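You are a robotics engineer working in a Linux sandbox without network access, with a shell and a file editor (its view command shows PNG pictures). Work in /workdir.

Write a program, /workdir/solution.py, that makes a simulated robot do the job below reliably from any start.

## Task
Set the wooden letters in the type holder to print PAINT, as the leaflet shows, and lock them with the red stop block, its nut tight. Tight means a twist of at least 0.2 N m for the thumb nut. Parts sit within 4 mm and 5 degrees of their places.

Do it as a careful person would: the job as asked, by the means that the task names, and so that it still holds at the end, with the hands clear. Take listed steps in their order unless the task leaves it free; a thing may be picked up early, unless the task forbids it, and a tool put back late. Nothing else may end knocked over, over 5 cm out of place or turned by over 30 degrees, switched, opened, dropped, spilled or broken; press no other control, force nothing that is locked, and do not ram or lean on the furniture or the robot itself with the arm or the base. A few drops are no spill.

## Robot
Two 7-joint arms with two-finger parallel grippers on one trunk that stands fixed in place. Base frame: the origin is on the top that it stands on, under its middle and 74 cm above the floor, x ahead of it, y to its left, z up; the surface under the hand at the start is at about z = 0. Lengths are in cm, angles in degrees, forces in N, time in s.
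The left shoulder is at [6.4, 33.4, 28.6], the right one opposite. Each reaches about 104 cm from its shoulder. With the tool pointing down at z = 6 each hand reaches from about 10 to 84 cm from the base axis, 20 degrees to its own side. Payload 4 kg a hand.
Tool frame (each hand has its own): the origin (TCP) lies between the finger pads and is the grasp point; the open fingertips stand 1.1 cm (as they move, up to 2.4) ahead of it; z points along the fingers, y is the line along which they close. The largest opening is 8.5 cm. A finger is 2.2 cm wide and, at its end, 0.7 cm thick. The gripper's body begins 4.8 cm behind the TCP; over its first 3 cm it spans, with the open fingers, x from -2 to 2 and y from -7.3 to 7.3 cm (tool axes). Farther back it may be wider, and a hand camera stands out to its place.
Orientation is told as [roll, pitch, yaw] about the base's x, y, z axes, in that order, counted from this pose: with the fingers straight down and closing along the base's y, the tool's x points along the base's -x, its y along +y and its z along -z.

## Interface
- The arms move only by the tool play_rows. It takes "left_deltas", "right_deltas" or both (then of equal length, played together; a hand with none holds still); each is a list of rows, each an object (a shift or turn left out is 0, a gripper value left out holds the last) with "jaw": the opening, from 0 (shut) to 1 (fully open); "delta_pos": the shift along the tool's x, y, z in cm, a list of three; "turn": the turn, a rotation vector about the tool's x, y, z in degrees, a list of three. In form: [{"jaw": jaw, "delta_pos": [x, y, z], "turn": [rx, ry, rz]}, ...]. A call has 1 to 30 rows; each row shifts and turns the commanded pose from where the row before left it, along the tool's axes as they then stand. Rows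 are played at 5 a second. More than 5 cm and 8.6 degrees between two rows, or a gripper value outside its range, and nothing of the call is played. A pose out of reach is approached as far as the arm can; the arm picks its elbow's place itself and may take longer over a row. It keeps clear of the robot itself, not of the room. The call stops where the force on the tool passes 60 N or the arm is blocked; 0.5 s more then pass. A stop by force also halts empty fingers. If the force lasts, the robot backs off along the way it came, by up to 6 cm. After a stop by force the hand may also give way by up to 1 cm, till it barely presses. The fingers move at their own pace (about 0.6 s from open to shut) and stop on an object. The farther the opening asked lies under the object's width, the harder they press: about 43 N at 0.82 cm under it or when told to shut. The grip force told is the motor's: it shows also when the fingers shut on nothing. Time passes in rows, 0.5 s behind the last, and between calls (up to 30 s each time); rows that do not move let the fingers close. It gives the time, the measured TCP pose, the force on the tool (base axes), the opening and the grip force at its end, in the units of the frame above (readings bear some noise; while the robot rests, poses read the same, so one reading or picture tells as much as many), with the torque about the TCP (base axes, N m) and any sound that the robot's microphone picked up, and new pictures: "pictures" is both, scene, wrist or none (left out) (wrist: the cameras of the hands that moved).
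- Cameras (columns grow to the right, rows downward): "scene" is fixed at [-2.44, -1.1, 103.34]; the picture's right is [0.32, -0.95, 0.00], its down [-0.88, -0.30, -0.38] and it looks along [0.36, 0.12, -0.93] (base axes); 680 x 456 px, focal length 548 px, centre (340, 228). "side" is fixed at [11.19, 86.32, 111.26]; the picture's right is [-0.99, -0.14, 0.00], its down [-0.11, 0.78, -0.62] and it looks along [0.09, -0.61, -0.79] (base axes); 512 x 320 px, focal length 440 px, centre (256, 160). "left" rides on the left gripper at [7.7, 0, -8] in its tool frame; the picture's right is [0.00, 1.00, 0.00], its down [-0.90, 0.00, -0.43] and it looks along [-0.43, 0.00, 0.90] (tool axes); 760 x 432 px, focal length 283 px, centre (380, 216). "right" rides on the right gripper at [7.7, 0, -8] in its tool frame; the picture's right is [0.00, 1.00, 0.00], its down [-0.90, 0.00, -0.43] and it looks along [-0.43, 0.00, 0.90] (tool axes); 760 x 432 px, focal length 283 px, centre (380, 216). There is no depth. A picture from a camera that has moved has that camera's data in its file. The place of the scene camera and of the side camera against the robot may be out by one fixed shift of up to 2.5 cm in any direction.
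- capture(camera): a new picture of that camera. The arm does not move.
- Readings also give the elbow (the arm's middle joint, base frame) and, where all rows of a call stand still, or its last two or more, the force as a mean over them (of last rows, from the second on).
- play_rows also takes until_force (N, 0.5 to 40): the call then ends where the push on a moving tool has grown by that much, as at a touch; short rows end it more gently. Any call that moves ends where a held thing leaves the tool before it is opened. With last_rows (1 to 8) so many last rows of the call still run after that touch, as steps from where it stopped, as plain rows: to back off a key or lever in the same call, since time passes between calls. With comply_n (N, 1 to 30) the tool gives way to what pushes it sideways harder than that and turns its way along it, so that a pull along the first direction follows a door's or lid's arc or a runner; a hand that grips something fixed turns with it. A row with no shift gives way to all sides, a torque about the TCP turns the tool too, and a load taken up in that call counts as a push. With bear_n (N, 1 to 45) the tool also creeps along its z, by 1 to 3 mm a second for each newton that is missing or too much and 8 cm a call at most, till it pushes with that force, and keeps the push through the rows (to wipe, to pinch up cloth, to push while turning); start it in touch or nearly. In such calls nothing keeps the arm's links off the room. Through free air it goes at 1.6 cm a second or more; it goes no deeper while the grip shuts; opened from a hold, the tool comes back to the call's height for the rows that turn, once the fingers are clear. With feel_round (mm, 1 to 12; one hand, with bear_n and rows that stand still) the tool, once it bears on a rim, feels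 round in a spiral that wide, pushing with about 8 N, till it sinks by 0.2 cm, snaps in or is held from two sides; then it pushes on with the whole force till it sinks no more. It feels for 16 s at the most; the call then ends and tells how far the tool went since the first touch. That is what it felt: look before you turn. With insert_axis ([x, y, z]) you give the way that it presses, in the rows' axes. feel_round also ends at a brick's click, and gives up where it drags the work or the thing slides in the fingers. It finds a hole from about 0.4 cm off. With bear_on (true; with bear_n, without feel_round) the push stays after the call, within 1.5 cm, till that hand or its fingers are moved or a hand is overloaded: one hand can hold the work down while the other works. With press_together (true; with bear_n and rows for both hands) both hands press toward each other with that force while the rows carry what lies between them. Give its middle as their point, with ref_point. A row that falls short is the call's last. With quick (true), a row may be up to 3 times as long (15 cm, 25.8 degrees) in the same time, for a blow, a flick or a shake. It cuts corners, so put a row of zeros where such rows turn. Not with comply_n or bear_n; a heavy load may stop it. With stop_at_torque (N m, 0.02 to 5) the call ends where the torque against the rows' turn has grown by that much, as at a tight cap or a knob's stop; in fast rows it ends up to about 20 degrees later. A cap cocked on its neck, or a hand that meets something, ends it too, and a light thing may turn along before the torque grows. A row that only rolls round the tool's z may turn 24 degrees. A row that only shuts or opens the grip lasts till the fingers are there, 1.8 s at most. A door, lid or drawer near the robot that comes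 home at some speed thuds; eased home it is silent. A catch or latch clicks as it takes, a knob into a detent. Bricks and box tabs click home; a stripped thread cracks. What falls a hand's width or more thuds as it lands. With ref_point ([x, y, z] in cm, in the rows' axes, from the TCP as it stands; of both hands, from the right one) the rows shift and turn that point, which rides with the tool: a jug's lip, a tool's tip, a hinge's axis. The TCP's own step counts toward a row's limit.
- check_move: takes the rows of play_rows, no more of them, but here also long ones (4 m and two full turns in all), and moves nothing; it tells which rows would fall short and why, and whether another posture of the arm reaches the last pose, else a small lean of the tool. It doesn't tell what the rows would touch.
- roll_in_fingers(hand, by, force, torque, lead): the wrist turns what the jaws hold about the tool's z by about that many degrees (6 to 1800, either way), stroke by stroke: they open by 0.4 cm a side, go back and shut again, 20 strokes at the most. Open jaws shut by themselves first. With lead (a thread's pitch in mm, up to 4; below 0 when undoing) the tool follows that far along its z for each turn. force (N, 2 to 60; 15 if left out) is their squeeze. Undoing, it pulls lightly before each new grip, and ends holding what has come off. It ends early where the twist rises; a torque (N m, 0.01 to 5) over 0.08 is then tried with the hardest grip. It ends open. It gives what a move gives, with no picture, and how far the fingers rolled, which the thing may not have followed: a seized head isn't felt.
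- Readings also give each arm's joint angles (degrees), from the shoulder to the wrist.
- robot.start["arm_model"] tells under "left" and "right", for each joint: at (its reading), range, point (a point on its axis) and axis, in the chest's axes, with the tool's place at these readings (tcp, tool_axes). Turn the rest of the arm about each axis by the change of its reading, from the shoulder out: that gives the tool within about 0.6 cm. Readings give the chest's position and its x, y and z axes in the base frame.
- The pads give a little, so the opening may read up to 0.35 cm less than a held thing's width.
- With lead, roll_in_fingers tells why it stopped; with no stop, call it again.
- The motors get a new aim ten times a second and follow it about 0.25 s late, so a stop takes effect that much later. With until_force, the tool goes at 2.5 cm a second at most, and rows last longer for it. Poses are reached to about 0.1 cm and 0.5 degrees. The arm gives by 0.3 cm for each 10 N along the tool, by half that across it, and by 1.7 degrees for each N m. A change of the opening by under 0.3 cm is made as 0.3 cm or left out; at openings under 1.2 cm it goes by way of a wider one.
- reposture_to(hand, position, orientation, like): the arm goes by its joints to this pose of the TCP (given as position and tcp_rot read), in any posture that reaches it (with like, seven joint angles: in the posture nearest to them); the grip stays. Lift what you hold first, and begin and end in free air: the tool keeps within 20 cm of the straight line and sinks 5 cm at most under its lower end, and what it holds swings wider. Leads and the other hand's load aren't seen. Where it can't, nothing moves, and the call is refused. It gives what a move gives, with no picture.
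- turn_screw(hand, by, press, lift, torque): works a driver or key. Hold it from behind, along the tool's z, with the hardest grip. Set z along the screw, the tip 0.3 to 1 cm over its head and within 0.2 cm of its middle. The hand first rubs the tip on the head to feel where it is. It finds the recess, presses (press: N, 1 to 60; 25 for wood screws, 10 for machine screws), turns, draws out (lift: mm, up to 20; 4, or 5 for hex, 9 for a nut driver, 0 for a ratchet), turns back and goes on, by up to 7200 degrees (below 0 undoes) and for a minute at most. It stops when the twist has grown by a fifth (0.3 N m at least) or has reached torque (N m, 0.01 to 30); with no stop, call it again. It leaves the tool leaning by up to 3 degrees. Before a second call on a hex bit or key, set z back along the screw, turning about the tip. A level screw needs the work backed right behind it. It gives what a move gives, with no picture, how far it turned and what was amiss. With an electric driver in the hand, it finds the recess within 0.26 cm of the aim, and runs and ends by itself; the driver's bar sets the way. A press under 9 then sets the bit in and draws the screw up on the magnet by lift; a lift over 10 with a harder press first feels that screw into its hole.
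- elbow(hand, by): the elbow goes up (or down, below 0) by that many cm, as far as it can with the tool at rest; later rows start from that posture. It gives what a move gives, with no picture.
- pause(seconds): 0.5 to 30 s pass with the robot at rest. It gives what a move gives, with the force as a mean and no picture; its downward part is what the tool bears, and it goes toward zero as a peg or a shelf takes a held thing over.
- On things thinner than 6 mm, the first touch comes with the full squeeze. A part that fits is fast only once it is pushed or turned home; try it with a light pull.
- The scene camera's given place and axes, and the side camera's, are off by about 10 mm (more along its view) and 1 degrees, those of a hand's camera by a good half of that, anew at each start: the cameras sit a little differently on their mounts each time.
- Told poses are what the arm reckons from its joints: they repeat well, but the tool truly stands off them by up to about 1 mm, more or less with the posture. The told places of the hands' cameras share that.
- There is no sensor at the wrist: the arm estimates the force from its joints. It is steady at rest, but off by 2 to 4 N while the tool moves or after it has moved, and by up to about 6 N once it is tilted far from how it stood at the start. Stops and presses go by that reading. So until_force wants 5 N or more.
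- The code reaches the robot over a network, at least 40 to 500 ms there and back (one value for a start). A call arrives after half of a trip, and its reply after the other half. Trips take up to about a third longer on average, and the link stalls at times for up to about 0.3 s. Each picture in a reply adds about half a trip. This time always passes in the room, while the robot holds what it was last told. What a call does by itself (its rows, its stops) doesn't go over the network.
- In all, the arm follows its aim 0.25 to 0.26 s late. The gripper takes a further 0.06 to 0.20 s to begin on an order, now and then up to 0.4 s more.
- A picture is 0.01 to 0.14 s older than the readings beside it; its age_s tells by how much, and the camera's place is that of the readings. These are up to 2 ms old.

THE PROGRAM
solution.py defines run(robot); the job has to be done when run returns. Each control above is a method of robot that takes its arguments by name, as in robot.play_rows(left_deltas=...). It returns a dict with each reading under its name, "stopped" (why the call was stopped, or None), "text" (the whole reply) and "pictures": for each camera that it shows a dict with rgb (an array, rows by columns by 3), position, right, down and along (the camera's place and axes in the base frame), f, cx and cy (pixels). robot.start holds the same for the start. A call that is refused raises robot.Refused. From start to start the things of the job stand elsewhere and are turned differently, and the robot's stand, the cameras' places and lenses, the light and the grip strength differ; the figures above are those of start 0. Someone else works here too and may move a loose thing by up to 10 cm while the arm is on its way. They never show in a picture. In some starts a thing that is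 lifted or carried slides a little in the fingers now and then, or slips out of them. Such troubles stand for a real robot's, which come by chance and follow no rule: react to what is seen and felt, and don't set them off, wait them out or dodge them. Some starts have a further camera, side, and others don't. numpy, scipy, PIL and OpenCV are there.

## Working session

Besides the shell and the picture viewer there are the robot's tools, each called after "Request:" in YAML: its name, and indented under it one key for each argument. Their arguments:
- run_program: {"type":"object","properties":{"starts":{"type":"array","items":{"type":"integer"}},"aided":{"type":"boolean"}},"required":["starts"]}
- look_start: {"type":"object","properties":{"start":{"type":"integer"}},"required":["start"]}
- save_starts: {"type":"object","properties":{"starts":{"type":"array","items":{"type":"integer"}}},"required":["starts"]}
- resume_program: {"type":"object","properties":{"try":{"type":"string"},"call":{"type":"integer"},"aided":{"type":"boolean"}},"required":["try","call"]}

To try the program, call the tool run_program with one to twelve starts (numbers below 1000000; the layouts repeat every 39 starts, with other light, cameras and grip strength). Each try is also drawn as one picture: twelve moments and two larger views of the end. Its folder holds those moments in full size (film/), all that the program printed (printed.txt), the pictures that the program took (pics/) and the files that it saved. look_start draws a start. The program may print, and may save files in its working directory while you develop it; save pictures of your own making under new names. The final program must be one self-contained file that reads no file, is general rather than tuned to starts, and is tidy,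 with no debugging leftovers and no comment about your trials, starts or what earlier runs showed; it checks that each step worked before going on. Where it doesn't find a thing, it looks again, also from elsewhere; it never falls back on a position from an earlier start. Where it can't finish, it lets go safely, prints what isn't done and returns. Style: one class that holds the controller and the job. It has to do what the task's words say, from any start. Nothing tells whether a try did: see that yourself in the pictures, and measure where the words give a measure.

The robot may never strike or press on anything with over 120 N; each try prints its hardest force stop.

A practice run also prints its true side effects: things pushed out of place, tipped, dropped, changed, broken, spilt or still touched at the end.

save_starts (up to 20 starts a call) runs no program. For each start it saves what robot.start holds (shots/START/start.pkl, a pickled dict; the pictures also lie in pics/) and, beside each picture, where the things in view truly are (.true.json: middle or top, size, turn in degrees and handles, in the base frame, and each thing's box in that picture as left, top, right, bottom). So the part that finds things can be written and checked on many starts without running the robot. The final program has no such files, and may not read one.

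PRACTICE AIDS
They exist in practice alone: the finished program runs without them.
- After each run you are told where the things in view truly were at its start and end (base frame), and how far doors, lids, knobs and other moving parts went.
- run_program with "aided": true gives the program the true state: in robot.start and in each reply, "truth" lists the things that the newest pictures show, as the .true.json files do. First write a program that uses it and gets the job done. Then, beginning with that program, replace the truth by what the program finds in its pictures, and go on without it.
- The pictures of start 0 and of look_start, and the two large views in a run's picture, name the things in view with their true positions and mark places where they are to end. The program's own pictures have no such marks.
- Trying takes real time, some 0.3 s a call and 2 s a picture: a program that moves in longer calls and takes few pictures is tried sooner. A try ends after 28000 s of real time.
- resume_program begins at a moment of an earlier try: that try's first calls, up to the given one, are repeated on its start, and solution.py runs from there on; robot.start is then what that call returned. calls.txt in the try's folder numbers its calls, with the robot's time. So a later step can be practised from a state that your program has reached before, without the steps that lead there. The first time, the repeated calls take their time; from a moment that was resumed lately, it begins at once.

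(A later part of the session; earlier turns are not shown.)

View /workdir/tmp/sheet0.png

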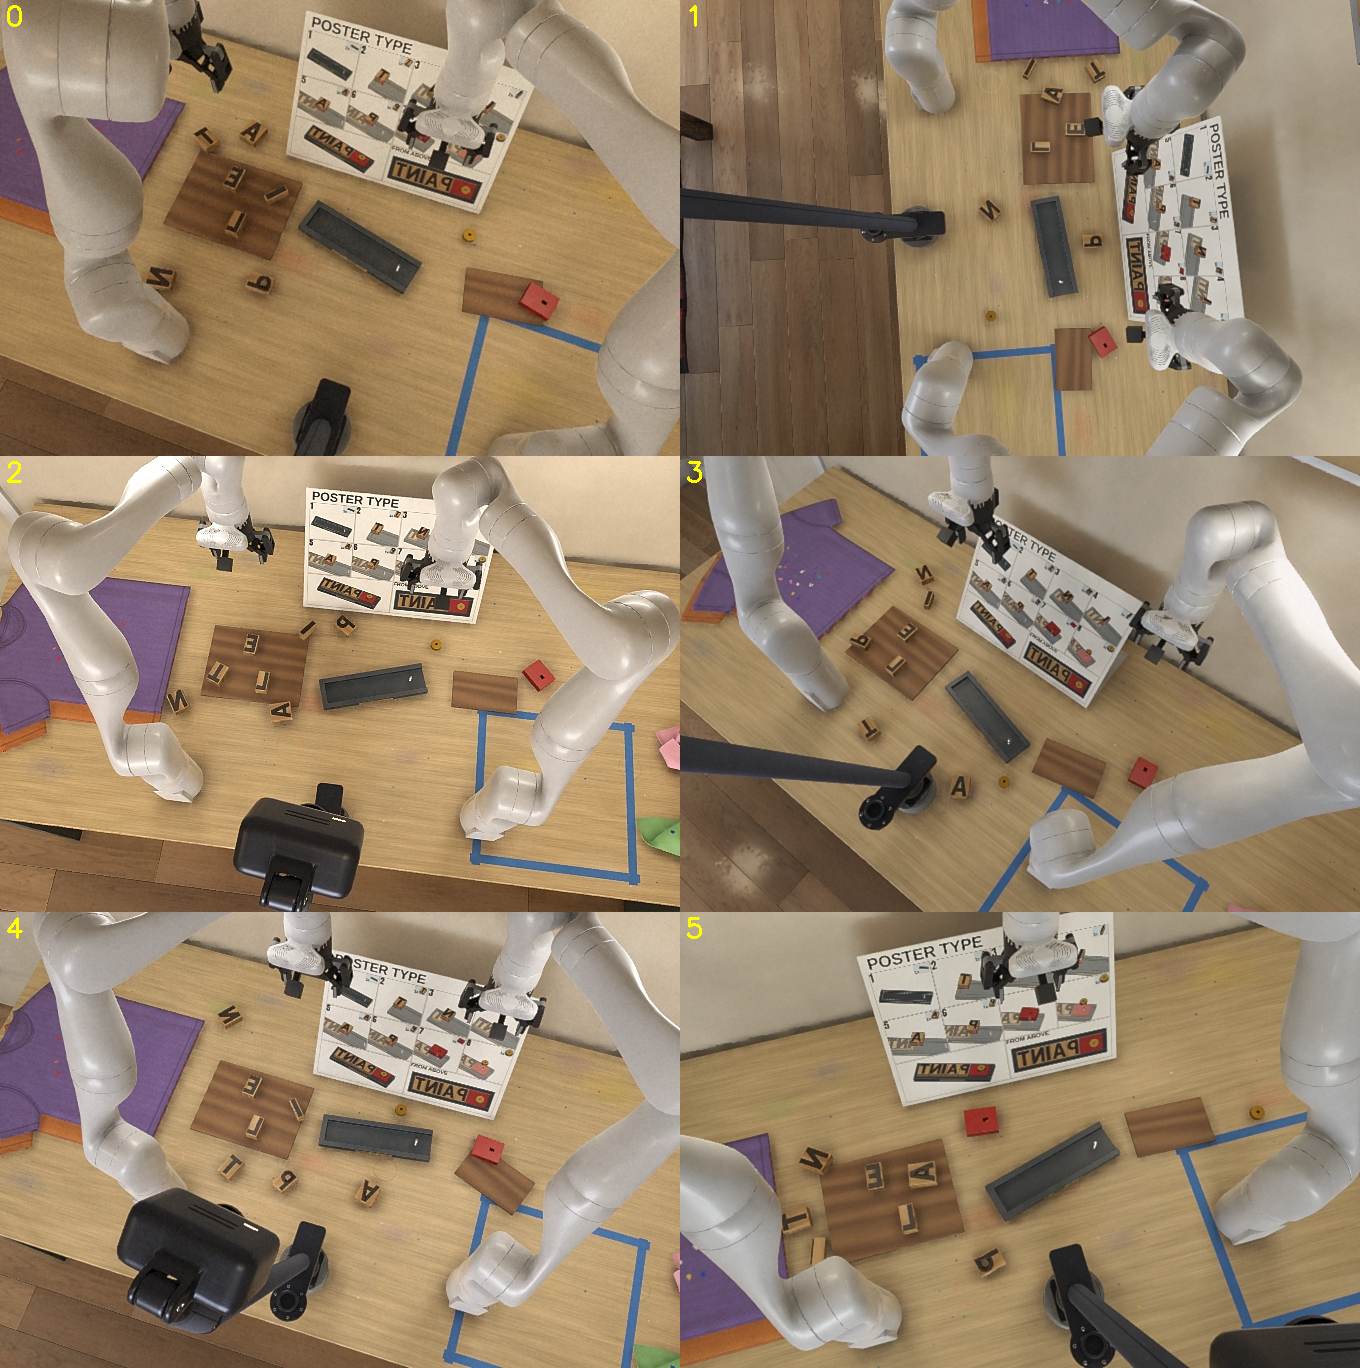

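```bash
cd /workdir; cat > dev/truth.py <<'E'
import json,glob,pickle
def truth(s):
    T={}
    for f in glob.glob(f'/workdir/shots/{s}/pics/*.true.json'):
        for t in json.load(open(f))['things']: T[t['name']]=t
    return T
def start(s): return pickle.load(open(f'/workdir/shots/{s}/start.pkl','rb'))
E
python3 - <<'E'
import sys; sys.path.insert(0,'/workdir/dev')
from truth import *
names=['type holder','poster type leaflet']+[f'letter {c} block' for c in 'tniap']+['stop block','thumb nut']
alln=set()
for s in range(39):
    T=truth(s); alln|=set(T)
    o=f'{s:2d} '
    for n in names:
        t=T.get(n)
        if t is None: o+='   ---MISSING--- |'; continue
        o+=f"{t['centre'][0]:3.0f},{t['centre'][1]:3.0f} {t['yaw']:4.0f}"+(f" t{t['tilt']}" if t['tilt'] else '')+'|'
    print(o)
print(alln)
E
```

```text
 0  34,  5 -104| 59,  5  -89| 46, 42  -28 t8| 15, 38 -170| 39, 24   49| 51, 34 -105| 21, 20 -178| 35,-31 -105| 44,-15 -163|
 1  32, -7  -83| 59, -6  -89| 46, 36 -152| 17,  3   43| 30, 38  148| 35, 31   66| 42, -7  -92| 43,-31  -64 t6| 16,-23 -158|
 2  33, -6  -73| 62, -8  -89| 31, 30   69| 24, 37  125| 45, 10   57 t11| 24, 14   16 t8| 47,  2  -36| 40,-45 -138| 45,-20   94|
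 3  24, -2 -105| 50,  0  -92|  4, 18  164| 46, 38  155| 41, 31  115|  7, -8  -59| 20, 36 -169| 33,-39    7| 13,-15 -130|
 4  32, -6  -82| 53, -9  -89| 16, 22 -113| 51, 35 -128| 33, 12  -48| 19, -8   79| 16, 10 -120| 36,-30  -95| 40,-10  180|
 5  22, -3  -74| 51, -0  -91| 25, 43    3| 35, 38  -36 t9| 19, 40 -145 t90| 28, 20   -7| 10, 12   14| 35,  7  -96| 24,-43  128|
 6  25, -6  -90| 50, -5  -93| 32, 13  123| 35,-11  -92| 26, 36  165| 14,-14  129| 40, 29   66| 34,-25  -94| 22,-23 -178|
 7  35, -5  -89| 58, -6  -86| 23, 17   52 t7| 20,  9   41| 31, 24  176| 18,  0  145| 52, 33 -102| 24,-29   48| 25,-20   70|
 8  34, -4  -87| 59, -9  -88| 16, 10   65| 49, 27  137| 44,  8   82 t90| 23,  1   72| 20, 23 -141| 39,-32  113 t11| 25,-22  153|
 9  36,-18  -81| 58,-14  -89| 37, 27  -18| 12, 20    4| 21, -4  -32| 25,-15   19| 50, 25  -78| 42,-41 -124 t11| 21,-30 -173|
10  34, -6 -103| 60, -8  -92| 22,  3  172| 48, 24  134| 16, 10 -153| 22,-15   64| 45,  9  -41 t14| 41,-25  126 t15| 22,-23 -103|
11  31,  5  -99| 54,  2  -88|  9, 43  -17| 28, 43  -91| 18, 10   54| 38, 25 -114| 45, 42  -37| 21,-18   73 t6| 15,  0 -142|
12  25, -9  -92| 50, -8  -89| 14, 10 -119 t12|  2, 13   40| 21,  6 -101| 35,-16  129| 28, 12  -40| 42,-42    4| 13,-19   -1|
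13  24,  2  -68| 50,  3  -90| 40, 30   76| 18, 40   23|  9, 19 -123| 20, 19   96 t12| 33, 20  167| 35,-26  107| 35,-34 -117|
14  33,  5  -95| 59,  2  -89| 54, 36  138| 18, 31   24| 28, 35   86| 22, 14  -21| 44, -1   71| 41,-37  116| 25,-16 -101|
15  35,-16  -90| 61,-19  -89| 42,  5  -45| 16, 24   52| 34, 19  -17| 23,-20 -122| 24, -9 -146| 44,-10  156| 46,-32  -98|
16  32, -1  -87| 55, -4  -94| 39, 22 -142| 23, 43 -179| 37, 34  -19| 22, 10  118| 17, 24  -87| 34,-18   -7 t9| 27,-22    9|
17  36, -0  -86| 60, -1  -94| 38, 43  -95| 46, 40   46| 44, 18  171| 56, 28 -128| 22, 12  -11| 25,  1   55| 45,-16   85|
18  35, -6  -90| 58, -6  -90| 40, 16  106| 14, 12 -134| 59, 26   14| 20,  0 -126| 43,  0  -14| 23,-11 -137| 42,-12  152|
19  35, -6  -90| 60, -8  -92| 45,  1 -134| 24, 21  134 t7| 33, 36   31 t8| 28, 13   33| 43,-10 -164| 24,-17   27| 38,-30  -61|
20  24, -4  -89| 50, -3  -92| 21, 30  -76| 29, 38   -5 t9| 21, 14  -98| 34, -8 -127| 16, 42  -34|  8,-10  115| 16,  1    2|
21  50, 27 -132|   ---MISSING--- | 76, 53  179| 43, 42 -130| 85, 54   97| 55, 69  -39| 64, 38   96| 22, 32  -91| 32, 34  -71|
22  35,-10  -94| 60,-10  -89| 56, 25  -22| 37,  8  -62| 16, 20   12| 45,-20  110| 24, -4  130| 39,-39  162| 27,-17   -4|
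23  22, -5  -90| 51, -3  -91| 32, 35  -98|  6, 15   35| 18, 38   84| 35, -6  180| 43, 26  134| 10,  4  -24| 22,-22   88 t39|
24  34,-18  -81| 58,-15  -93| 15, 27   29| 19,  3  170| 31,  4  144| 31, 28  172| 31, 15   55| 30,-36   13 t8| 46,-55 -174|
25  37, -5 -101| 58, -5  -88| 44, 37  103| 21, 34   14| 21, -1  -10| 18,  6  178| 23,-15   69| 33,-37 -113| 43,-28 -156|
26  31, -8  -87| 54, -6  -90|  4, 23  108| 31, 34   15 t11| 14,  7   53| 50, 34 -100| 49, 26  -90| 41,-47  127| 40,-32  -36|
27  28, -5  -88| 55, -4  -94| 18, 12  127 t7| 47, 29   67| 24, 36  121 t90| 16,-10  144| 37,  9 -153| 26,-25  178 t9| 19,-22  -28|
28  25, -2  -85| 49, -1  -90| 34,  6  162| 48, 26   13| 23, 32  -60| 26, 16  -81| 39, 27  105| 36,-32   33| 34,-14 -127|
29  35,-15  -92| 60,-15  -89| 42,  6 -152| 27, -8  110| 47, 20   26 t90| 13, 24 -125| 47, 13  -94| 46,-42  125| 43,-26 -158|
30  35,-16  -90| 60,-16  -90| 19,  2 -100| 43, 21  -33| 44, -4  -85| 44,-24   64| 36,  2 -162| 23,-23   45| 51,-47   71|
31  33, -6  -87| 58, -8  -88| 42,  2    6| 17, 22 -137| 52, 23 -134| 33, 25  -88| 57, 29  -96| 40,-33  -36 t7| 17,-14  178|
32  34, -6  -92| 61, -5  -90| 45, 23 -158 t9| 44,  7   14| 35, 33 -102| 24, -8 -137| 46,-11   28| 44, -2 -150| 32,-27  -86|
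33  25, -2  -90| 50, -1  -90| 15, 10 -160| 42, 36  164| 35,  4  -46| 11, -7  -71| 39, 25  174| 32,-26  -33| 36,-19  136|
34  37, -5  -88| 60, -9  -86| 45,  6 -167| 37, 34  -43 t10| 41, 16   73| 50, 25  169| 14, 10 -161| 23,-10  -80| 29,-19 -162|
35  37,  2  -85| 58,  2  -93| 20, 19 -137| 12, 20   52| 34, 48   71| 21, 10 -176| 55, 33  -54| 24,-20 -113| 19, -2  -69|
36  33, -7  -90| 60, -5  -92| 27, 28   45| 55, 22  101| 47, 21 -152| 20,  3  -96| 42, -6  178| 21,-16 -124| 45,-15   24|
37  35, -7  -90| 61, -4  -89| 16, 37    6| 38, 33  -48 t9| 53, 29  -83| 46, -2  -32| 45,-11   15| 24,-29  -79| 46,-34    8|
38  35, -6  -90| 60, -7  -91| 44, 29  -32| 29, 35  -30 t8| 26, -7  -50| 22,  5  173| 38, 13   90| 42,-29 -121| 45,-17  167|
{'stop block', 'letter a block', 'thumb nut', 'type holder', 'letter l block', 'letter p block', 'letter board', 'letter e block', 'poster type leaflet', 'orange painting shirt', 'purple painting shirt', 'letter i block', 'letter t block', 'stop block board', 'letter n block'}
```

View /workdir/tmp/sheet6.png

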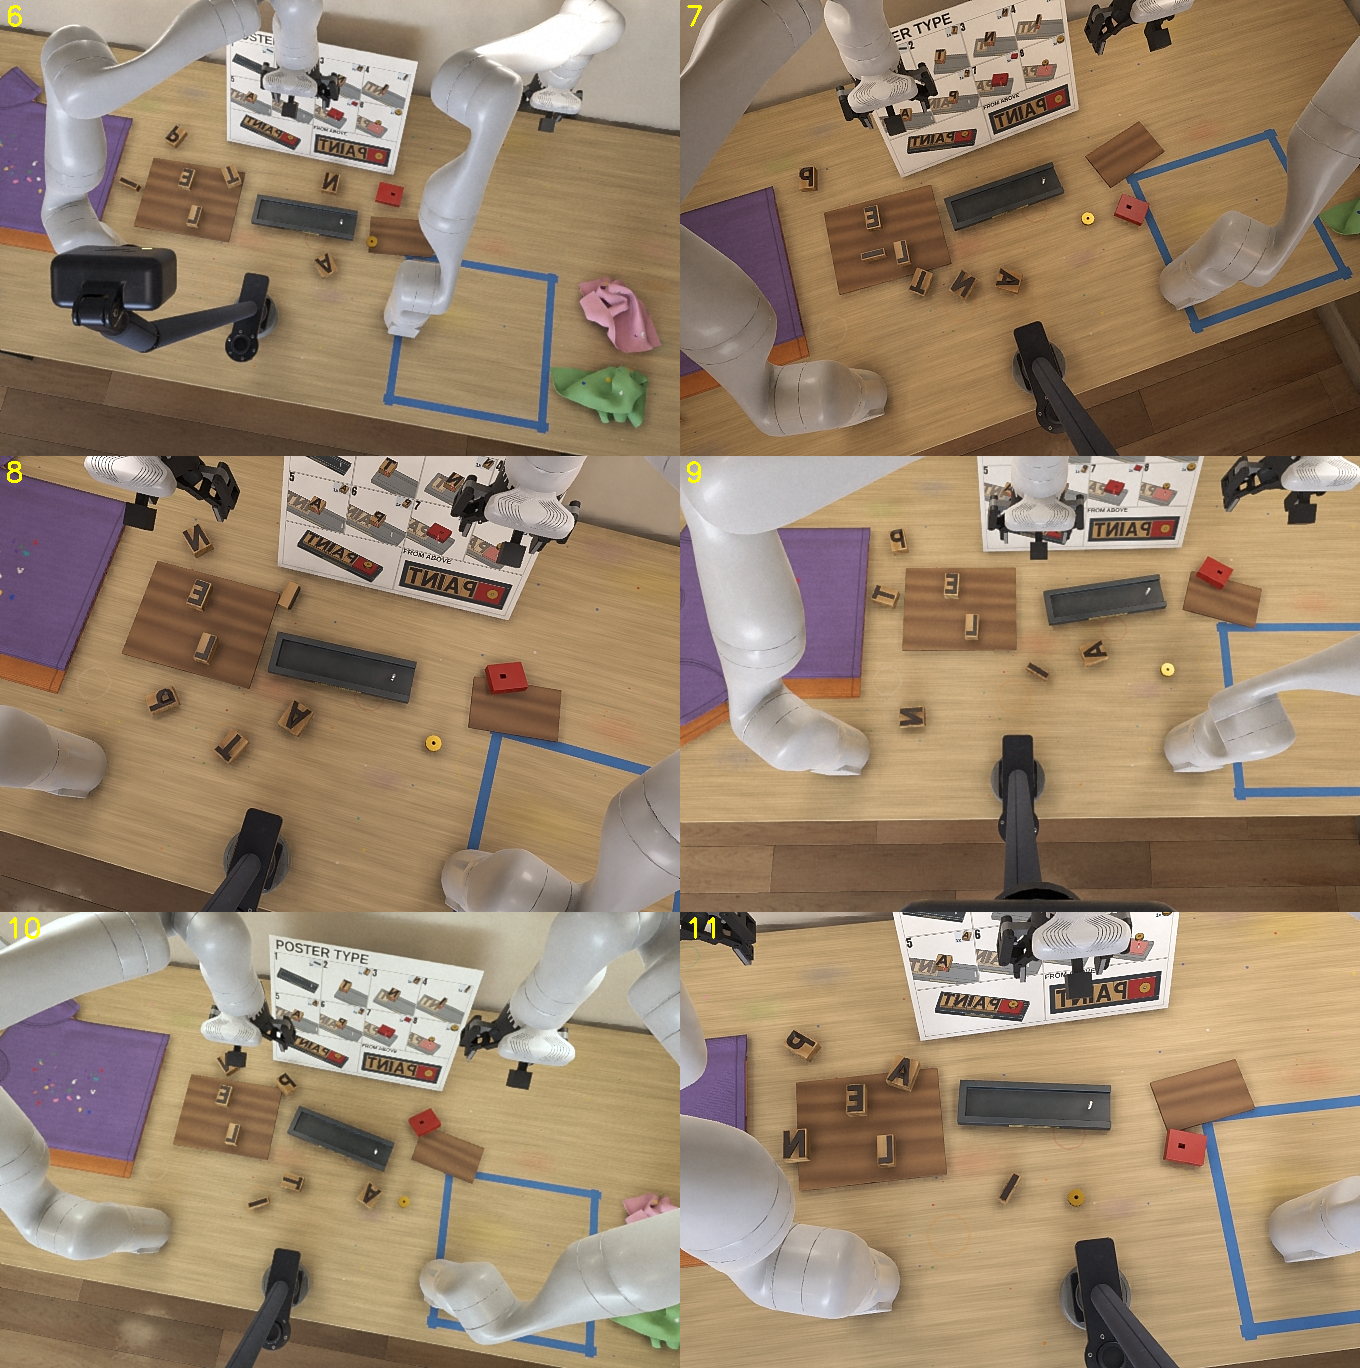

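View /workdir/tmp/sheet18.png

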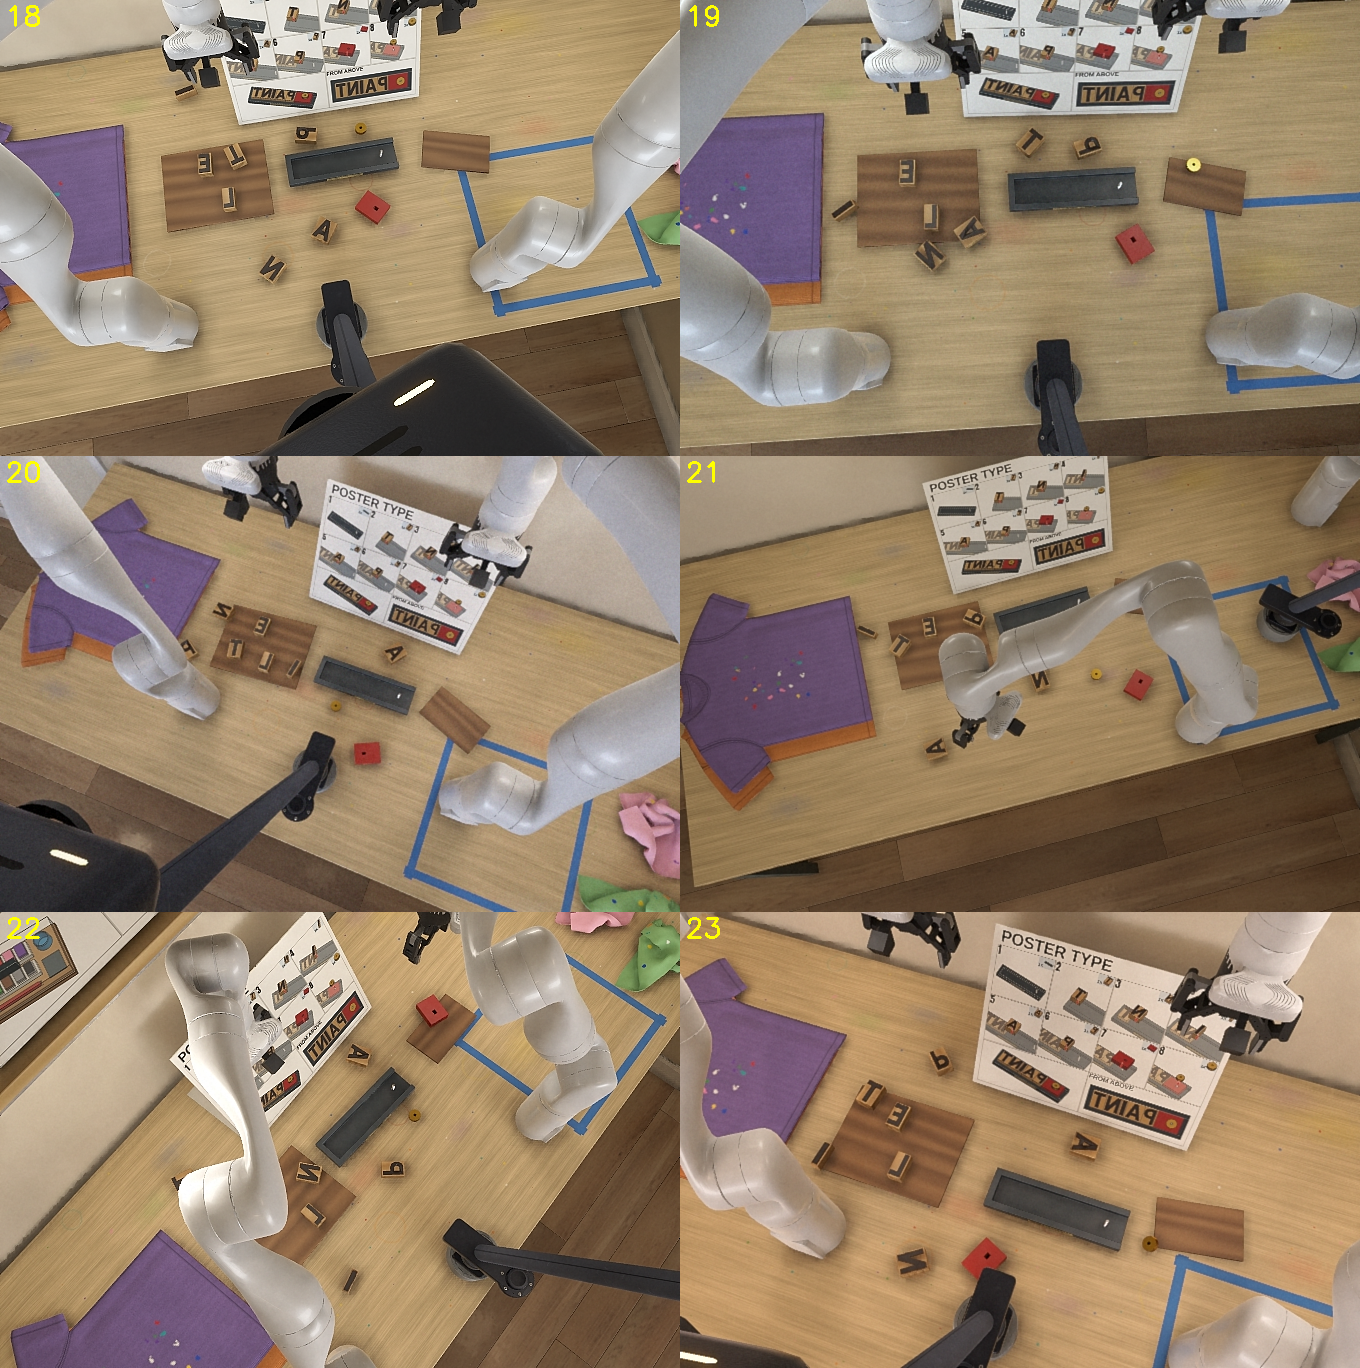

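```bash
cd /workdir; cat > dev/base.py <<'E'
import numpy as np, pickle, time
from scipy.spatial.transform import Rotation as Rot
R0=np.diag([-1.,1.,-1.])
def rpy2R(r): return Rot.from_euler('xyz',r,degrees=True).as_matrix()@R0
def R2rpy(R): return Rot.from_matrix(R@R0).as_euler('xyz',degrees=True)
class B:
    def __init__(s,robot):
        s.r=robot; s.o=robot.start; s.n=0
    def pose(s,h): return np.array(s.o[h+'_position']),rpy2R(s.o[h+'_tcp_rot'])
    def go(s,h,p,R=None,jaw=None,step=4.5,ang=8,hold=0,**kw):
        p0,Ra=s.pose(h); p=np.array(p,float)
        if R is None: R=Ra
        elif np.ndim(R)==1: R=rpy2R(R)
        rv=Rot.from_matrix(Ra.T@R).as_rotvec()
        n=int(max(1,np.ceil(np.linalg.norm(p-p0)/step),np.ceil(np.degrees(np.linalg.norm(rv))/ang)))
        rows=[];Rc=Ra
        for i in range(n):
            row={'delta_pos':(Rc.T@(p-p0)/n).tolist(),'turn':np.degrees(rv/n).tolist()}
            if jaw is not None: row['jaw']=jaw
            rows.append(row); Rc=Rc@Rot.from_rotvec(rv/n).as_matrix()
        rows+=[{'delta_pos':[0,0,0]}]*hold
        for i in range(0,len(rows),30):
            s.o=s.r.play_rows(**{h+'_deltas':rows[i:i+30]},**kw)
            if s.o['stopped']: print('STOP',s.o['stopped']); break
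        print(h,'->',np.round(p,2),np.round(R2rpy(R),1),'got',s.o[h+'_position'],s.o[h+'_tcp_rot'],s.o[h+'_wrist_force'],s.o[h+'_gripper_width'],s.o[h+'_joint angles'],s.o['t'])
        return s.o
    def jaw(s,h,v):
        s.o=s.r.play_rows(**{h+'_deltas':[{'jaw':v}]})
        print(h,'jaw',v,s.o[h+'_gripper_width'],s.o[h+'_grasp_force'],s.o[h+'_wrist_force'],s.o['stopped'],s.o['t'])
    def snap(s,cam,name=None):
        o=s.r.capture(camera=cam)
        s.n+=1
        pickle.dump({'pic':o['pictures'][cam],'o':{k:v for k,v in s.o.items() if k!='pictures'},'truth':o.get('truth')},open(f'snap_{name or s.n}.pkl','wb'))
        return o
    def look(s,h,target,dist,yaw=0,pitch=25.5,roll=0,name=None):
        R=rpy2R([roll,pitch,yaw])
        along=R@np.array([-0.4305,0,0.9026]); cam=np.array(target)-along*dist
        s.go(h,cam-R@np.array([7.7,0,-8]),R)
        return s.snap(h,name)
E
cat dev/base.py - > solution.py <<'E'
def run(robot):
    b=B(robot)
    print(robot.start['truth'])
    b.go('left',[35,38,30],[0,0,0])
    b.go('right',[30,4.6,25],[0,0,0])
    o=b.look('right',[56,4.9,14],28,pitch=-35)
    print(o['text']); print(o.keys())
    b.look('right',[58,12,18],18,pitch=-35)
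    b.look('right',[58,-3,18],18,pitch=-35)
    b.look('right',[54,-3,9],18,pitch=-25)
    b.look('right',[54,12,9],18,pitch=-25)
    b.look('right',[34.5,4.6,1],20,yaw=-14)
    b.look('right',[34.5,4.6,1],18,yaw=-14,pitch=-20)
    b.look('right',[32.5,-4,1],16,yaw=-14,pitch=0)
    b.look('right',[32.5,-4,1],17,yaw=76,pitch=-20)
    b.look('right',[34.5,4.6,1],22,yaw=-14,pitch=55)
    b.look('right',[44.1,-15.4,1],16,yaw=0,pitch=20)
    b.look('right',[35.2,-31.1,2],16,yaw=0,pitch=20)
    b.look('right',[35.2,-31.1,2],16,yaw=0,pitch=-20)
    b.go('right',[30,-30,25],[0,0,0])
    b.look('left',[39,23.8,2],17,yaw=0,pitch=25)
    b.look('left',[39,23.8,2],17,yaw=-41,pitch=-20)
    b.look('left',[30.5,28.9,2],17,yaw=0,pitch=-20)
    b.look('left',[20.9,19.9,2],17,yaw=-88,pitch=-20)
    b.snap('scene')
    print(b.o['text'])
E
```

```text
(no output)
```

Request:
run_program:
  starts: [0]
  aided: true

```text
start 0: the program ran to its end; ended at 47 s after 38 calls; force stops 0; side effects: none; picture: runs/003_start0/film.png
truly, at the start (base frame, cm): type holder middle [34.5, 4.6, 1.7], turned -104.0 degrees; letter t block middle [46.1, 42.5, 1.5], turned -28.0 degrees; letter n block middle [15.4, 38.0, 1.2], turned -170.0 degrees; letter i block middle [39.0, 23.8, 1.8], turned 49.0 degrees; letter a block middle [51.1, 33.9, 1.2], turned -105.0 degrees; letter p block middle [20.9, 19.9, 1.2], turned -178.0 degrees; stop block middle [35.2, -31.1, 1.5], turned -105.0 degrees; thumb nut middle [44.1, -15.4, 0.7], turned -163.0 degrees; poster type leaflet middle [58.9, 4.9, 13.3], turned -89.0 degrees; letter e block middle [39.4, 33.1, 1.8], turned -93.0 degrees; letter board middle [35.0, 31.5, 0.3], turned -90.0 degrees; letter l block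 middle [30.5, 28.9, 1.8], turned -92.0 degrees; stop block board middle [34.3, -24.7, 0.3], turned -81.0 degrees; purple painting shirt middle [37.0, 74.1, 0.6], its own corners (two of the hem, then the upper outer ends) [[20.3, 51.0, 0.8], [53.6, 51.0, 0.3], [62.1, 85.5, 0.3], [11.8, 85.5, 0.8]], the middle of its top edge [37.0, 94.4, 0.6], 100% lying open
truly, at the end (base frame, cm): type holder middle [34.5, 4.6, 1.7], turned -104.0 degrees; letter t block middle [46.1, 42.5, 1.5], turned -28.0 degrees; letter n block middle [15.4, 38.0, 1.2], turned -170.0 degrees; letter i block middle [39.0, 23.8, 1.8], turned 49.0 degrees; letter a block middle [51.1, 33.9, 1.2], turned -105.0 degrees; letter p block middle [20.9, 19.9, 1.2], turned -178.0 degrees; stop block middle [35.2, -31.1, 1.5], turned -105.0 degrees; thumb nut middle [40.7, -6.3, 0.7], turned -162.0 degrees; letter l block middle [30.5, 28.9, 1.8], turned -92.0 degrees; letter board middle [35.0, 31.5, 0.3], turned -90.0 degrees; letter e block middle [39.4, 33.1, 1.8], turned -93.0 degrees; stop block board middle [34.3, -24.7, 0.3], turned -81.0 degrees; poster type leaflet middle [59.2, 4.9, 13.3], turned -90.0 degrees
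 something outside); the commanded pose is now the measured one
right -> [42.94  2.5   9.25] [  0.  55. -14.] got [43.34, 3.21, 11.65] [6.3, 49.7, -5.9] [4.0, -0.7, 3.0] 8.53 [13.6, 74.1, -44.2, 45.6, 2.7, 100.4, 128.9] 27.2
right -> [ 47.07 -15.4    6.78] [ 0. 20.  0.] got [47.15, -15.44, 6.65] [0.3, 20.0, 0.1] [1.8, 1.4, -0.8] 8.53 [-2.4, 55.1, -39.3, 83.0, 23.3, 70.5, 140.2] 29.4
right -> [ 38.17 -31.1    7.78] [ 0. 20.  0.] got [38.21, -31.14, 7.87] [0.3, 20.0, 0.2] [1.2, -0.6, 0.6] 8.53 [-24.7, 43.9, -41.1, 107.8, 26.3, 60.6, 149.9] 31.4
right -> [ 33.76 -31.1    8.33] [  0. -20.   0.] got [34.59, -31.07, 8.19] [-0.2, -12.8, 0.4] [-1.4, 0.1, -0.3] 8.53 [-17.4, 20.8, -27.8, 144.9, 72.4, 11.9, 101.8] 34.1
right -> [ 30. -30.  25.] [0. 0. 0.] got [29.95, -29.94, 24.99] [0.2, -0.4, 0.0] [0.9, 0.4, -1.5] 8.53 [-87.1, 17.1, -108.3, 121.4, 17.8, 64.7, 150.2] 36.8
left -> [42.45 23.8   8.49] [ 0. 25.  0.] got [42.44, 23.77, 8.55] [0.1, 25.0, 0.0] [2.6, 0.4, 1.2] 8.53 [37.3, 49.9, 45.6, 94.6, -32.1, 77.4, -160.2] 39.4
left -> [37.37 25.21  9.03] [  0. -20. -41.] got [37.39, 25.21, 8.94] [-0.1, -19.8, -40.7] [2.2, 1.2, 2.0] 8.53 [-13.8, 21.6, -19.8, 142.7, -77.4, 4.8, -66.4] 43.4
left -> [28.35 28.9   9.03] [  0. -20.   0.] got [36.6, 25.54, 9.0] [0.0, -19.8, -37.0] [2.2, 1.0, 0.8] 8.53 [-13.0, 20.5, -19.7, 144.7, -104.1, 3.8, -43.9] 45.0
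left -> [20.82 22.05  9.03] [  0. -20. -88.] got [35.64, 25.26, 9.06] [-0.2, -19.5, -40.7] [2.5, 2.0, 1.2] 8.53 [-23.9, 22.2, -32.7, 145.0, -101.8, -0.4, -42.6] 46.4
t: 46.4
left_position: [35.64, 25.26, 9.06]
left_tcp_rot: [-0.2, -19.5, -40.7]
left_wrist_force: [2.5, 2.0, 1.2]
left_wrist_torque: [0.08, 0.28, -0.18]
left_gripper_width: 8.53
left_grasp_force: 0.1
left_joint angles: [-23.9, 22.2, -32.7, 145.0, -101.8, -0.4, -42.6]
left_elbow: [20.0, 39.91, 67.71]
left hand out of reach, approached as far as the arm can: row 1 (row 1: joint 4 at its end (1 is at the shoulder); short by 1.3 cm and 4.0 degrees)
right_position: [29.98, -29.97, 24.99]
right_tcp_rot: [0.2, -0.2, -0.1]
right_wrist_force: [1.7, 0.6, -0.7]
right_wrist_torque: [-0.18, 0.42, -0.02]
right_gripper_width: 8.53
right_grasp_force: 0.0
right_joint angles: [-86.6, 17.0, -107.8, 121.3, 17.8, 64.9, 150.3]
right_elbow: [5.31, -44.8, 68.99]
left joints allow a turn about the tool's z of: [360.0, -200.0]
chest position: [-0.01, -0.0, 28.59]
chest axes: [[1.0, 0.0, 0.0], [0.0, 1.0, 0.0], [0.0, 0.0, 1.0]]
hardest press of base, trunk or arm so far: 75 N
stops so far: 1
```

```bash
cd /workdir; ls runs/003_start0 runs/003_start0/*/ | head -80; cut -c1-400 runs/003_start0/printed.txt | head -60; cat runs/003_start0/calls.txt | head -20
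```

```text
runs/003_start0:
calls.txt
film
film.png
pics
printed.txt
snap_1.pkl
snap_10.pkl
snap_11.pkl
snap_12.pkl
snap_13.pkl
snap_14.pkl
snap_15.pkl
snap_16.pkl
snap_17.pkl
snap_18.pkl
snap_2.pkl
snap_3.pkl
snap_4.pkl
snap_5.pkl
snap_6.pkl
snap_7.pkl
snap_8.pkl
snap_9.pkl
solution.py

runs/003_start0/film/:
00_0s.png
01_6s.png
02_13s.png
03_13s.png
04_18s.png
05_23s.png
06_29s.png
07_37s.png
08_43s.png
09_43s.png
10_47s.png
11_47s.png

runs/003_start0/pics/:
000_left.json
000_left.png
000_right.json
000_right.png
000_scene.json
000_scene.png
000_side.json
000_side.png
004_right.json
004_right.png
007_right.json
007_right.png
009_right.json
009_right.png
011_right.json
011_right.png
014_right.json
014_right.png
016_right.json
016_right.png
019_right.json
019_right.png
021_right.json
021_right.png
023_right.json
023_right.png
026_right.json
026_right.png
029_right.json
029_right.png
031_right.json
031_right.png
033_right.json
033_right.png
037_left.json
037_left.png
040_left.json
040_left.png
042_left.json
[{'name': 'type holder', 'centre': [34.5, 4.6, 1.7], 'size': [24.4, 7.2, 3.4], 'yaw': -104.0, 'tilt': 0, 'foot_top_z': [0.0, 3.4]}, {'name': 'letter t block', 'centre': [46.1, 42.5, 1.5], 'size': [3.4, 4.8, 2.3], 'yaw': -28.0, 'tilt': 8, 'foot_top_z': [0.0, 3.0]}, {'name': 'letter n block', 'centre': [15.4, 38.0, 1.2], 'size': [3.7, 4.8, 2.3], 'yaw': -170.0, 'tilt': 0, 'foot_top_z': [0.0, 2.3]}, {
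left -> [35. 38. 30.] [0. 0. 0.] got [35.03, 38.0, 29.97] [0.1, -0.3, 0.0] [3.1, 0.7, -0.4] 8.53 [56.6, -5.2, 62.8, 110.4, 5.0, 71.8, -175.4] 1.2
right -> [30.   4.6 25. ] [0. 0. 0.] got [29.93, 4.56, 25.06] [0.0, -0.1, 0.0] [0.8, 0.6, 0.2] 8.53 [42.2, 23.1, -21.9, 90.0, 9.1, 68.5, 114.1] 2.9
right -> [42.53  4.9  25.65] [  0. -35.   0.] got [42.63, 4.95, 25.63] [-0.2, -34.6, -0.1] [-0.5, -0.2, -0.8] 8.53 [57.6, 22.5, -7.9, 99.2, 45.2, 51.9, 88.6] 4.5
taken
dict_keys(['stopped', 'text', 'taken', 'truth', 'pictures'])
right -> [53.23 12.   24.73] [  0. -35.   0.] got [53.21, 11.98, 24.73] [-0.3, -35.0, 0.2] [-2.4, 0.3, -0.7] 8.53 [51.9, 36.8, -8.5, 76.6, 43.3, 54.9, 100.3] 6.1
right -> [53.23 -3.   24.73] [  0. -35.   0.] got [53.23, -2.87, 24.64] [0.4, -35.3, 0.0] [-0.3, 0.6, -0.9] 8.53 [39.9, 22.5, -7.5, 101.7, 46.4, 39.1, 101.3] 8.6
right -> [50.47 -3.   16.45] [  0. -25.   0.] got [50.49, -3.0, 16.47] [0.1, -25.1, 0.1] [-0.1, 2.4, 1.0] 8.53 [36.8, 29.0, -9.5, 103.4, 39.3, 35.7, 105.7] 10.7
right -> [50.47 12.   16.45] [  0. -25.   0.] got [50.6, 11.86, 16.49] [0.0, -24.9, 0.0] [0.2, -0.9, -0.6] 8.53 [48.1, 41.9, -11.9, 78.6, 37.3, 51.5, 102.5] 13.2
right -> [37.9   3.75 10.46] [  0.   25.5 -14. ] got [37.74, 3.81, 10.33] [0.0, 25.4, -14.2] [2.0, -0.3, 1.9] 8.53 [20.9, 51.2, -30.2, 79.3, 1.9, 67.9, 121.1] 16.2
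right -> [31.72  5.29  8.73] [ -0. -20. -14.] got [31.76, 5.41, 8.89] [0.0, -20.0, -14.0] [-0.4, 1.4, -0.1] 8.53 [66.9, 35.7, -3.3, 106.4, 34.5, 40.9, 69.5] 18.4
right -> [33.29 -4.2   7.44] [  0.   0. -14.] got [33.23, -4.25, 7.33] [0.0, -0.3, -14.1] [1.6, 0.0, 0.6] 8.53 [33.2, 33.4, -18.8, 114.1, 18.5, 35.3, 101.7] 20.0
right -> [31.98 -6.09  8.03] [  0. -20.  76.] got [32.04, -6.1, 8.12] [0.3, -20.0, 75.9] [1.6, 0.1, 1.4] 8.53 [2.9, 32.9, -43.1, 133.3, 61.8, 10.7, 158.0] 23.3
STOP stopped in row 14 (right hand): the arm was blocked (forearm on something outside); the commanded pose is now the measured one
right -> [42.94  2.5   9.25] [  0.  55. -14.] got [43.34, 3.21, 11.65] [6.3, 49.7, -5.9] [4.0, -0.7, 3.0] 8.53 [13.6, 74.1, -44.2, 45.6, 2.7, 100.4, 128.9] 27.2
right -> [ 47.07 -15.4    6.78] [ 0. 20.  0.] got [47.15, -15.44, 6.65] [0.3, 20.0, 0.1] [1.8, 1.4, -0.8] 8.53 [-2.4, 55.1, -39.3, 83.0, 23.3, 70.5, 140.2] 29.4
right -> [ 38.17 -31.1    7.78] [ 0. 20.  0.] got [38.21, -31.14, 7.87] [0.3, 20.0, 0.2] [1.2, -0.6, 0.6] 8.53 [-24.7, 43.9, -41.1, 107.8, 26.3, 60.6, 149.9] 31.4
right -> [ 33.76 -31.1    8.33] [  0. -20.   0.] got [34.59, -31.07, 8.19] [-0.2, -12.8, 0.4] [-1.4, 0.1, -0.3] 8.53 [-17.4, 20.8, -27.8, 144.9, 72.4, 11.9, 101.8] 34.1
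right -> [ 30. -30.  25.] [0. 0. 0.] got [29.95, -29.94, 24.99] [0.2, -0.4, 0.0] [0.9, 0.4, -1.5] 8.53 [-87.1, 17.1, -108.3, 121.4, 17.8, 64.7, 150.2] 36.8
left -> [42.45 23.8   8.49] [ 0. 25.  0.] got [42.44, 23.77, 8.55] [0.1, 25.0, 0.0] [2.6, 0.4, 1.2] 8.53 [37.3, 49.9, 45.6, 94.6, -32.1, 77.4, -160.2] 39.4
left -> [37.37 25.21  9.03] [  0. -20. -41.] got [37.39, 25.21, 8.94] [-0.1, -19.8, -40.7] [2.2, 1.2, 2.0] 8.53 [-13.8, 21.6, -19.8, 142.7, -77.4, 4.8, -66.4] 43.4
left -> [28.35 28.9   9.03] [  0. -20.   0.] got [36.6, 25.54, 9.0] [0.0, -19.8, -37.0] [2.2, 1.0, 0.8] 8.53 [-13.0, 20.5, -19.7, 144.7, -104.1, 3.8, -43.9] 45.0
left -> [20.82 22.05  9.03] [  0. -20. -88.] got [35.64, 25.26, 9.06] [-0.2, -19.5, -40.7] [2.5, 2.0, 1.2] 8.53 [-23.9, 22.2, -32.7, 145.0, -101.8, -0.4, -42.6] 46.4
t: 46.4
left_position: [35.64, 25.26, 9.06]
left_tcp_rot: [-0.2, -19.5, -40.7]
left_wrist_force: [2.5, 2.0, 1.2]
left_wrist_torque: [0.08, 0.28, -0.18]
left_gripper_width: 8.53
left_grasp_force: 0.1
left_joint angles: [-23.9, 22.2, -32.7, 145.0, -101.8, -0.4, -42.6]
left_elbow: [20.0, 39.91, 67.71]
left hand out of reach, approached as far as the arm can: row 1 (row 1: joint 4 at its end (1 is at the shoulder); short by 1.3 cm and 4.0 degrees)
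right_position: [29.98, -29.97, 24.99]
right_tcp_rot: [0.2, -0.2, -0.1]
right_wrist_force: [1.7, 0.6, -0.7]
right_wrist_torque: [-0.18, 0.42, -0.02]
right_gripper_width: 8.53
right_grasp_force: 0.0
right_joint angles: [-86.6, 17.0, -107.8, 121.3, 17.8, 64.9, 150.3]
right_elbow: [5.31, -44.8, 68.99]
left joints allow a turn about the tool's z of: [360.0, -200.0]
chest position: [-0.01, -0.0, 28.59]
chest axes: [[1.0, 0.0, 0.0], [0.0, 1.0, 0.0], [0.0, 0.0, 1.0]]
hardest press of base, trunk or arm so far: 75 N
stops so far: 1
1 1.2 s play_rows
2 2.9 s play_rows
3 4.5 s play_rows
4 4.7 s capture
5 6.1 s play_rows
6 6.3 s capture
7 8.6 s play_rows
8 8.8 s capture
9 10.7 s play_rows
10 10.8 s capture
11 13.2 s play_rows
12 13.3 s capture
13 16.2 s play_rows
14 16.4 s capture
15 18.4 s play_rows
16 18.6 s capture
17 20.0 s play_rows
18 20.1 s capture
19 23.3 s play_rows
20 23.5 s capture
```

View /workdir/runs/003_start0/film.png

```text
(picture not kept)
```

```bash
cd /workdir; cat > dev/mont.py <<'E'
import sys,cv2,numpy as np
# usage: mont.py out cols scale rot files...
out,cols,sc,rot=sys.argv[1],int(sys.argv[2]),float(sys.argv[3]),int(sys.argv[4])
ims=[]
for f in sys.argv[5:]:
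    crop=None
    if ':' in f: f,c=f.split(':'); crop=list(map(int,c.split(',')))
    im=cv2.imread(f)
    if crop: im=im[crop[1]:crop[3],crop[0]:crop[2]]
    if rot: im=im[::-1,::-1]
    im=cv2.resize(im,None,fx=sc,fy=sc,interpolation=cv2.INTER_CUBIC if sc>1 else cv2.INTER_AREA)
    cv2.putText(im,f.split('/')[-1][:-4],(3,14),0,0.5,(0,255,255),1)
    ims.append(im)
H=max(i.shape[0] for i in ims);W=max(i.shape[1] for i in ims)
ims=[np.pad(i,((0,H-i.shape[0]),(0,W-i.shape[1]),(0,0))) for i in ims]
while len(ims)%cols: ims.append(np.zeros_like(ims[0]))
cv2.imwrite(out,np.vstack([np.hstack(ims[i:i+cols]) for i in range(0,len(ims),cols)]))
E
P=runs/003_start0/pics
python3 dev/mont.py tmp/a.png 2 1 1 $P/007_right.png $P/009_right.png $P/014_right.png $P/011_right.png
python3 dev/mont.py tmp/b.png 2 1 1 $P/016_right.png $P/019_right.png $P/021_right.png $P/023_right.png $P/026_right.png $P/029_right.png
python3 dev/mont.py tmp/c.png 2 1 1 $P/031_right.png $P/033_right.png $P/037_left.png $P/040_left.png
```

```text
(no output)
```

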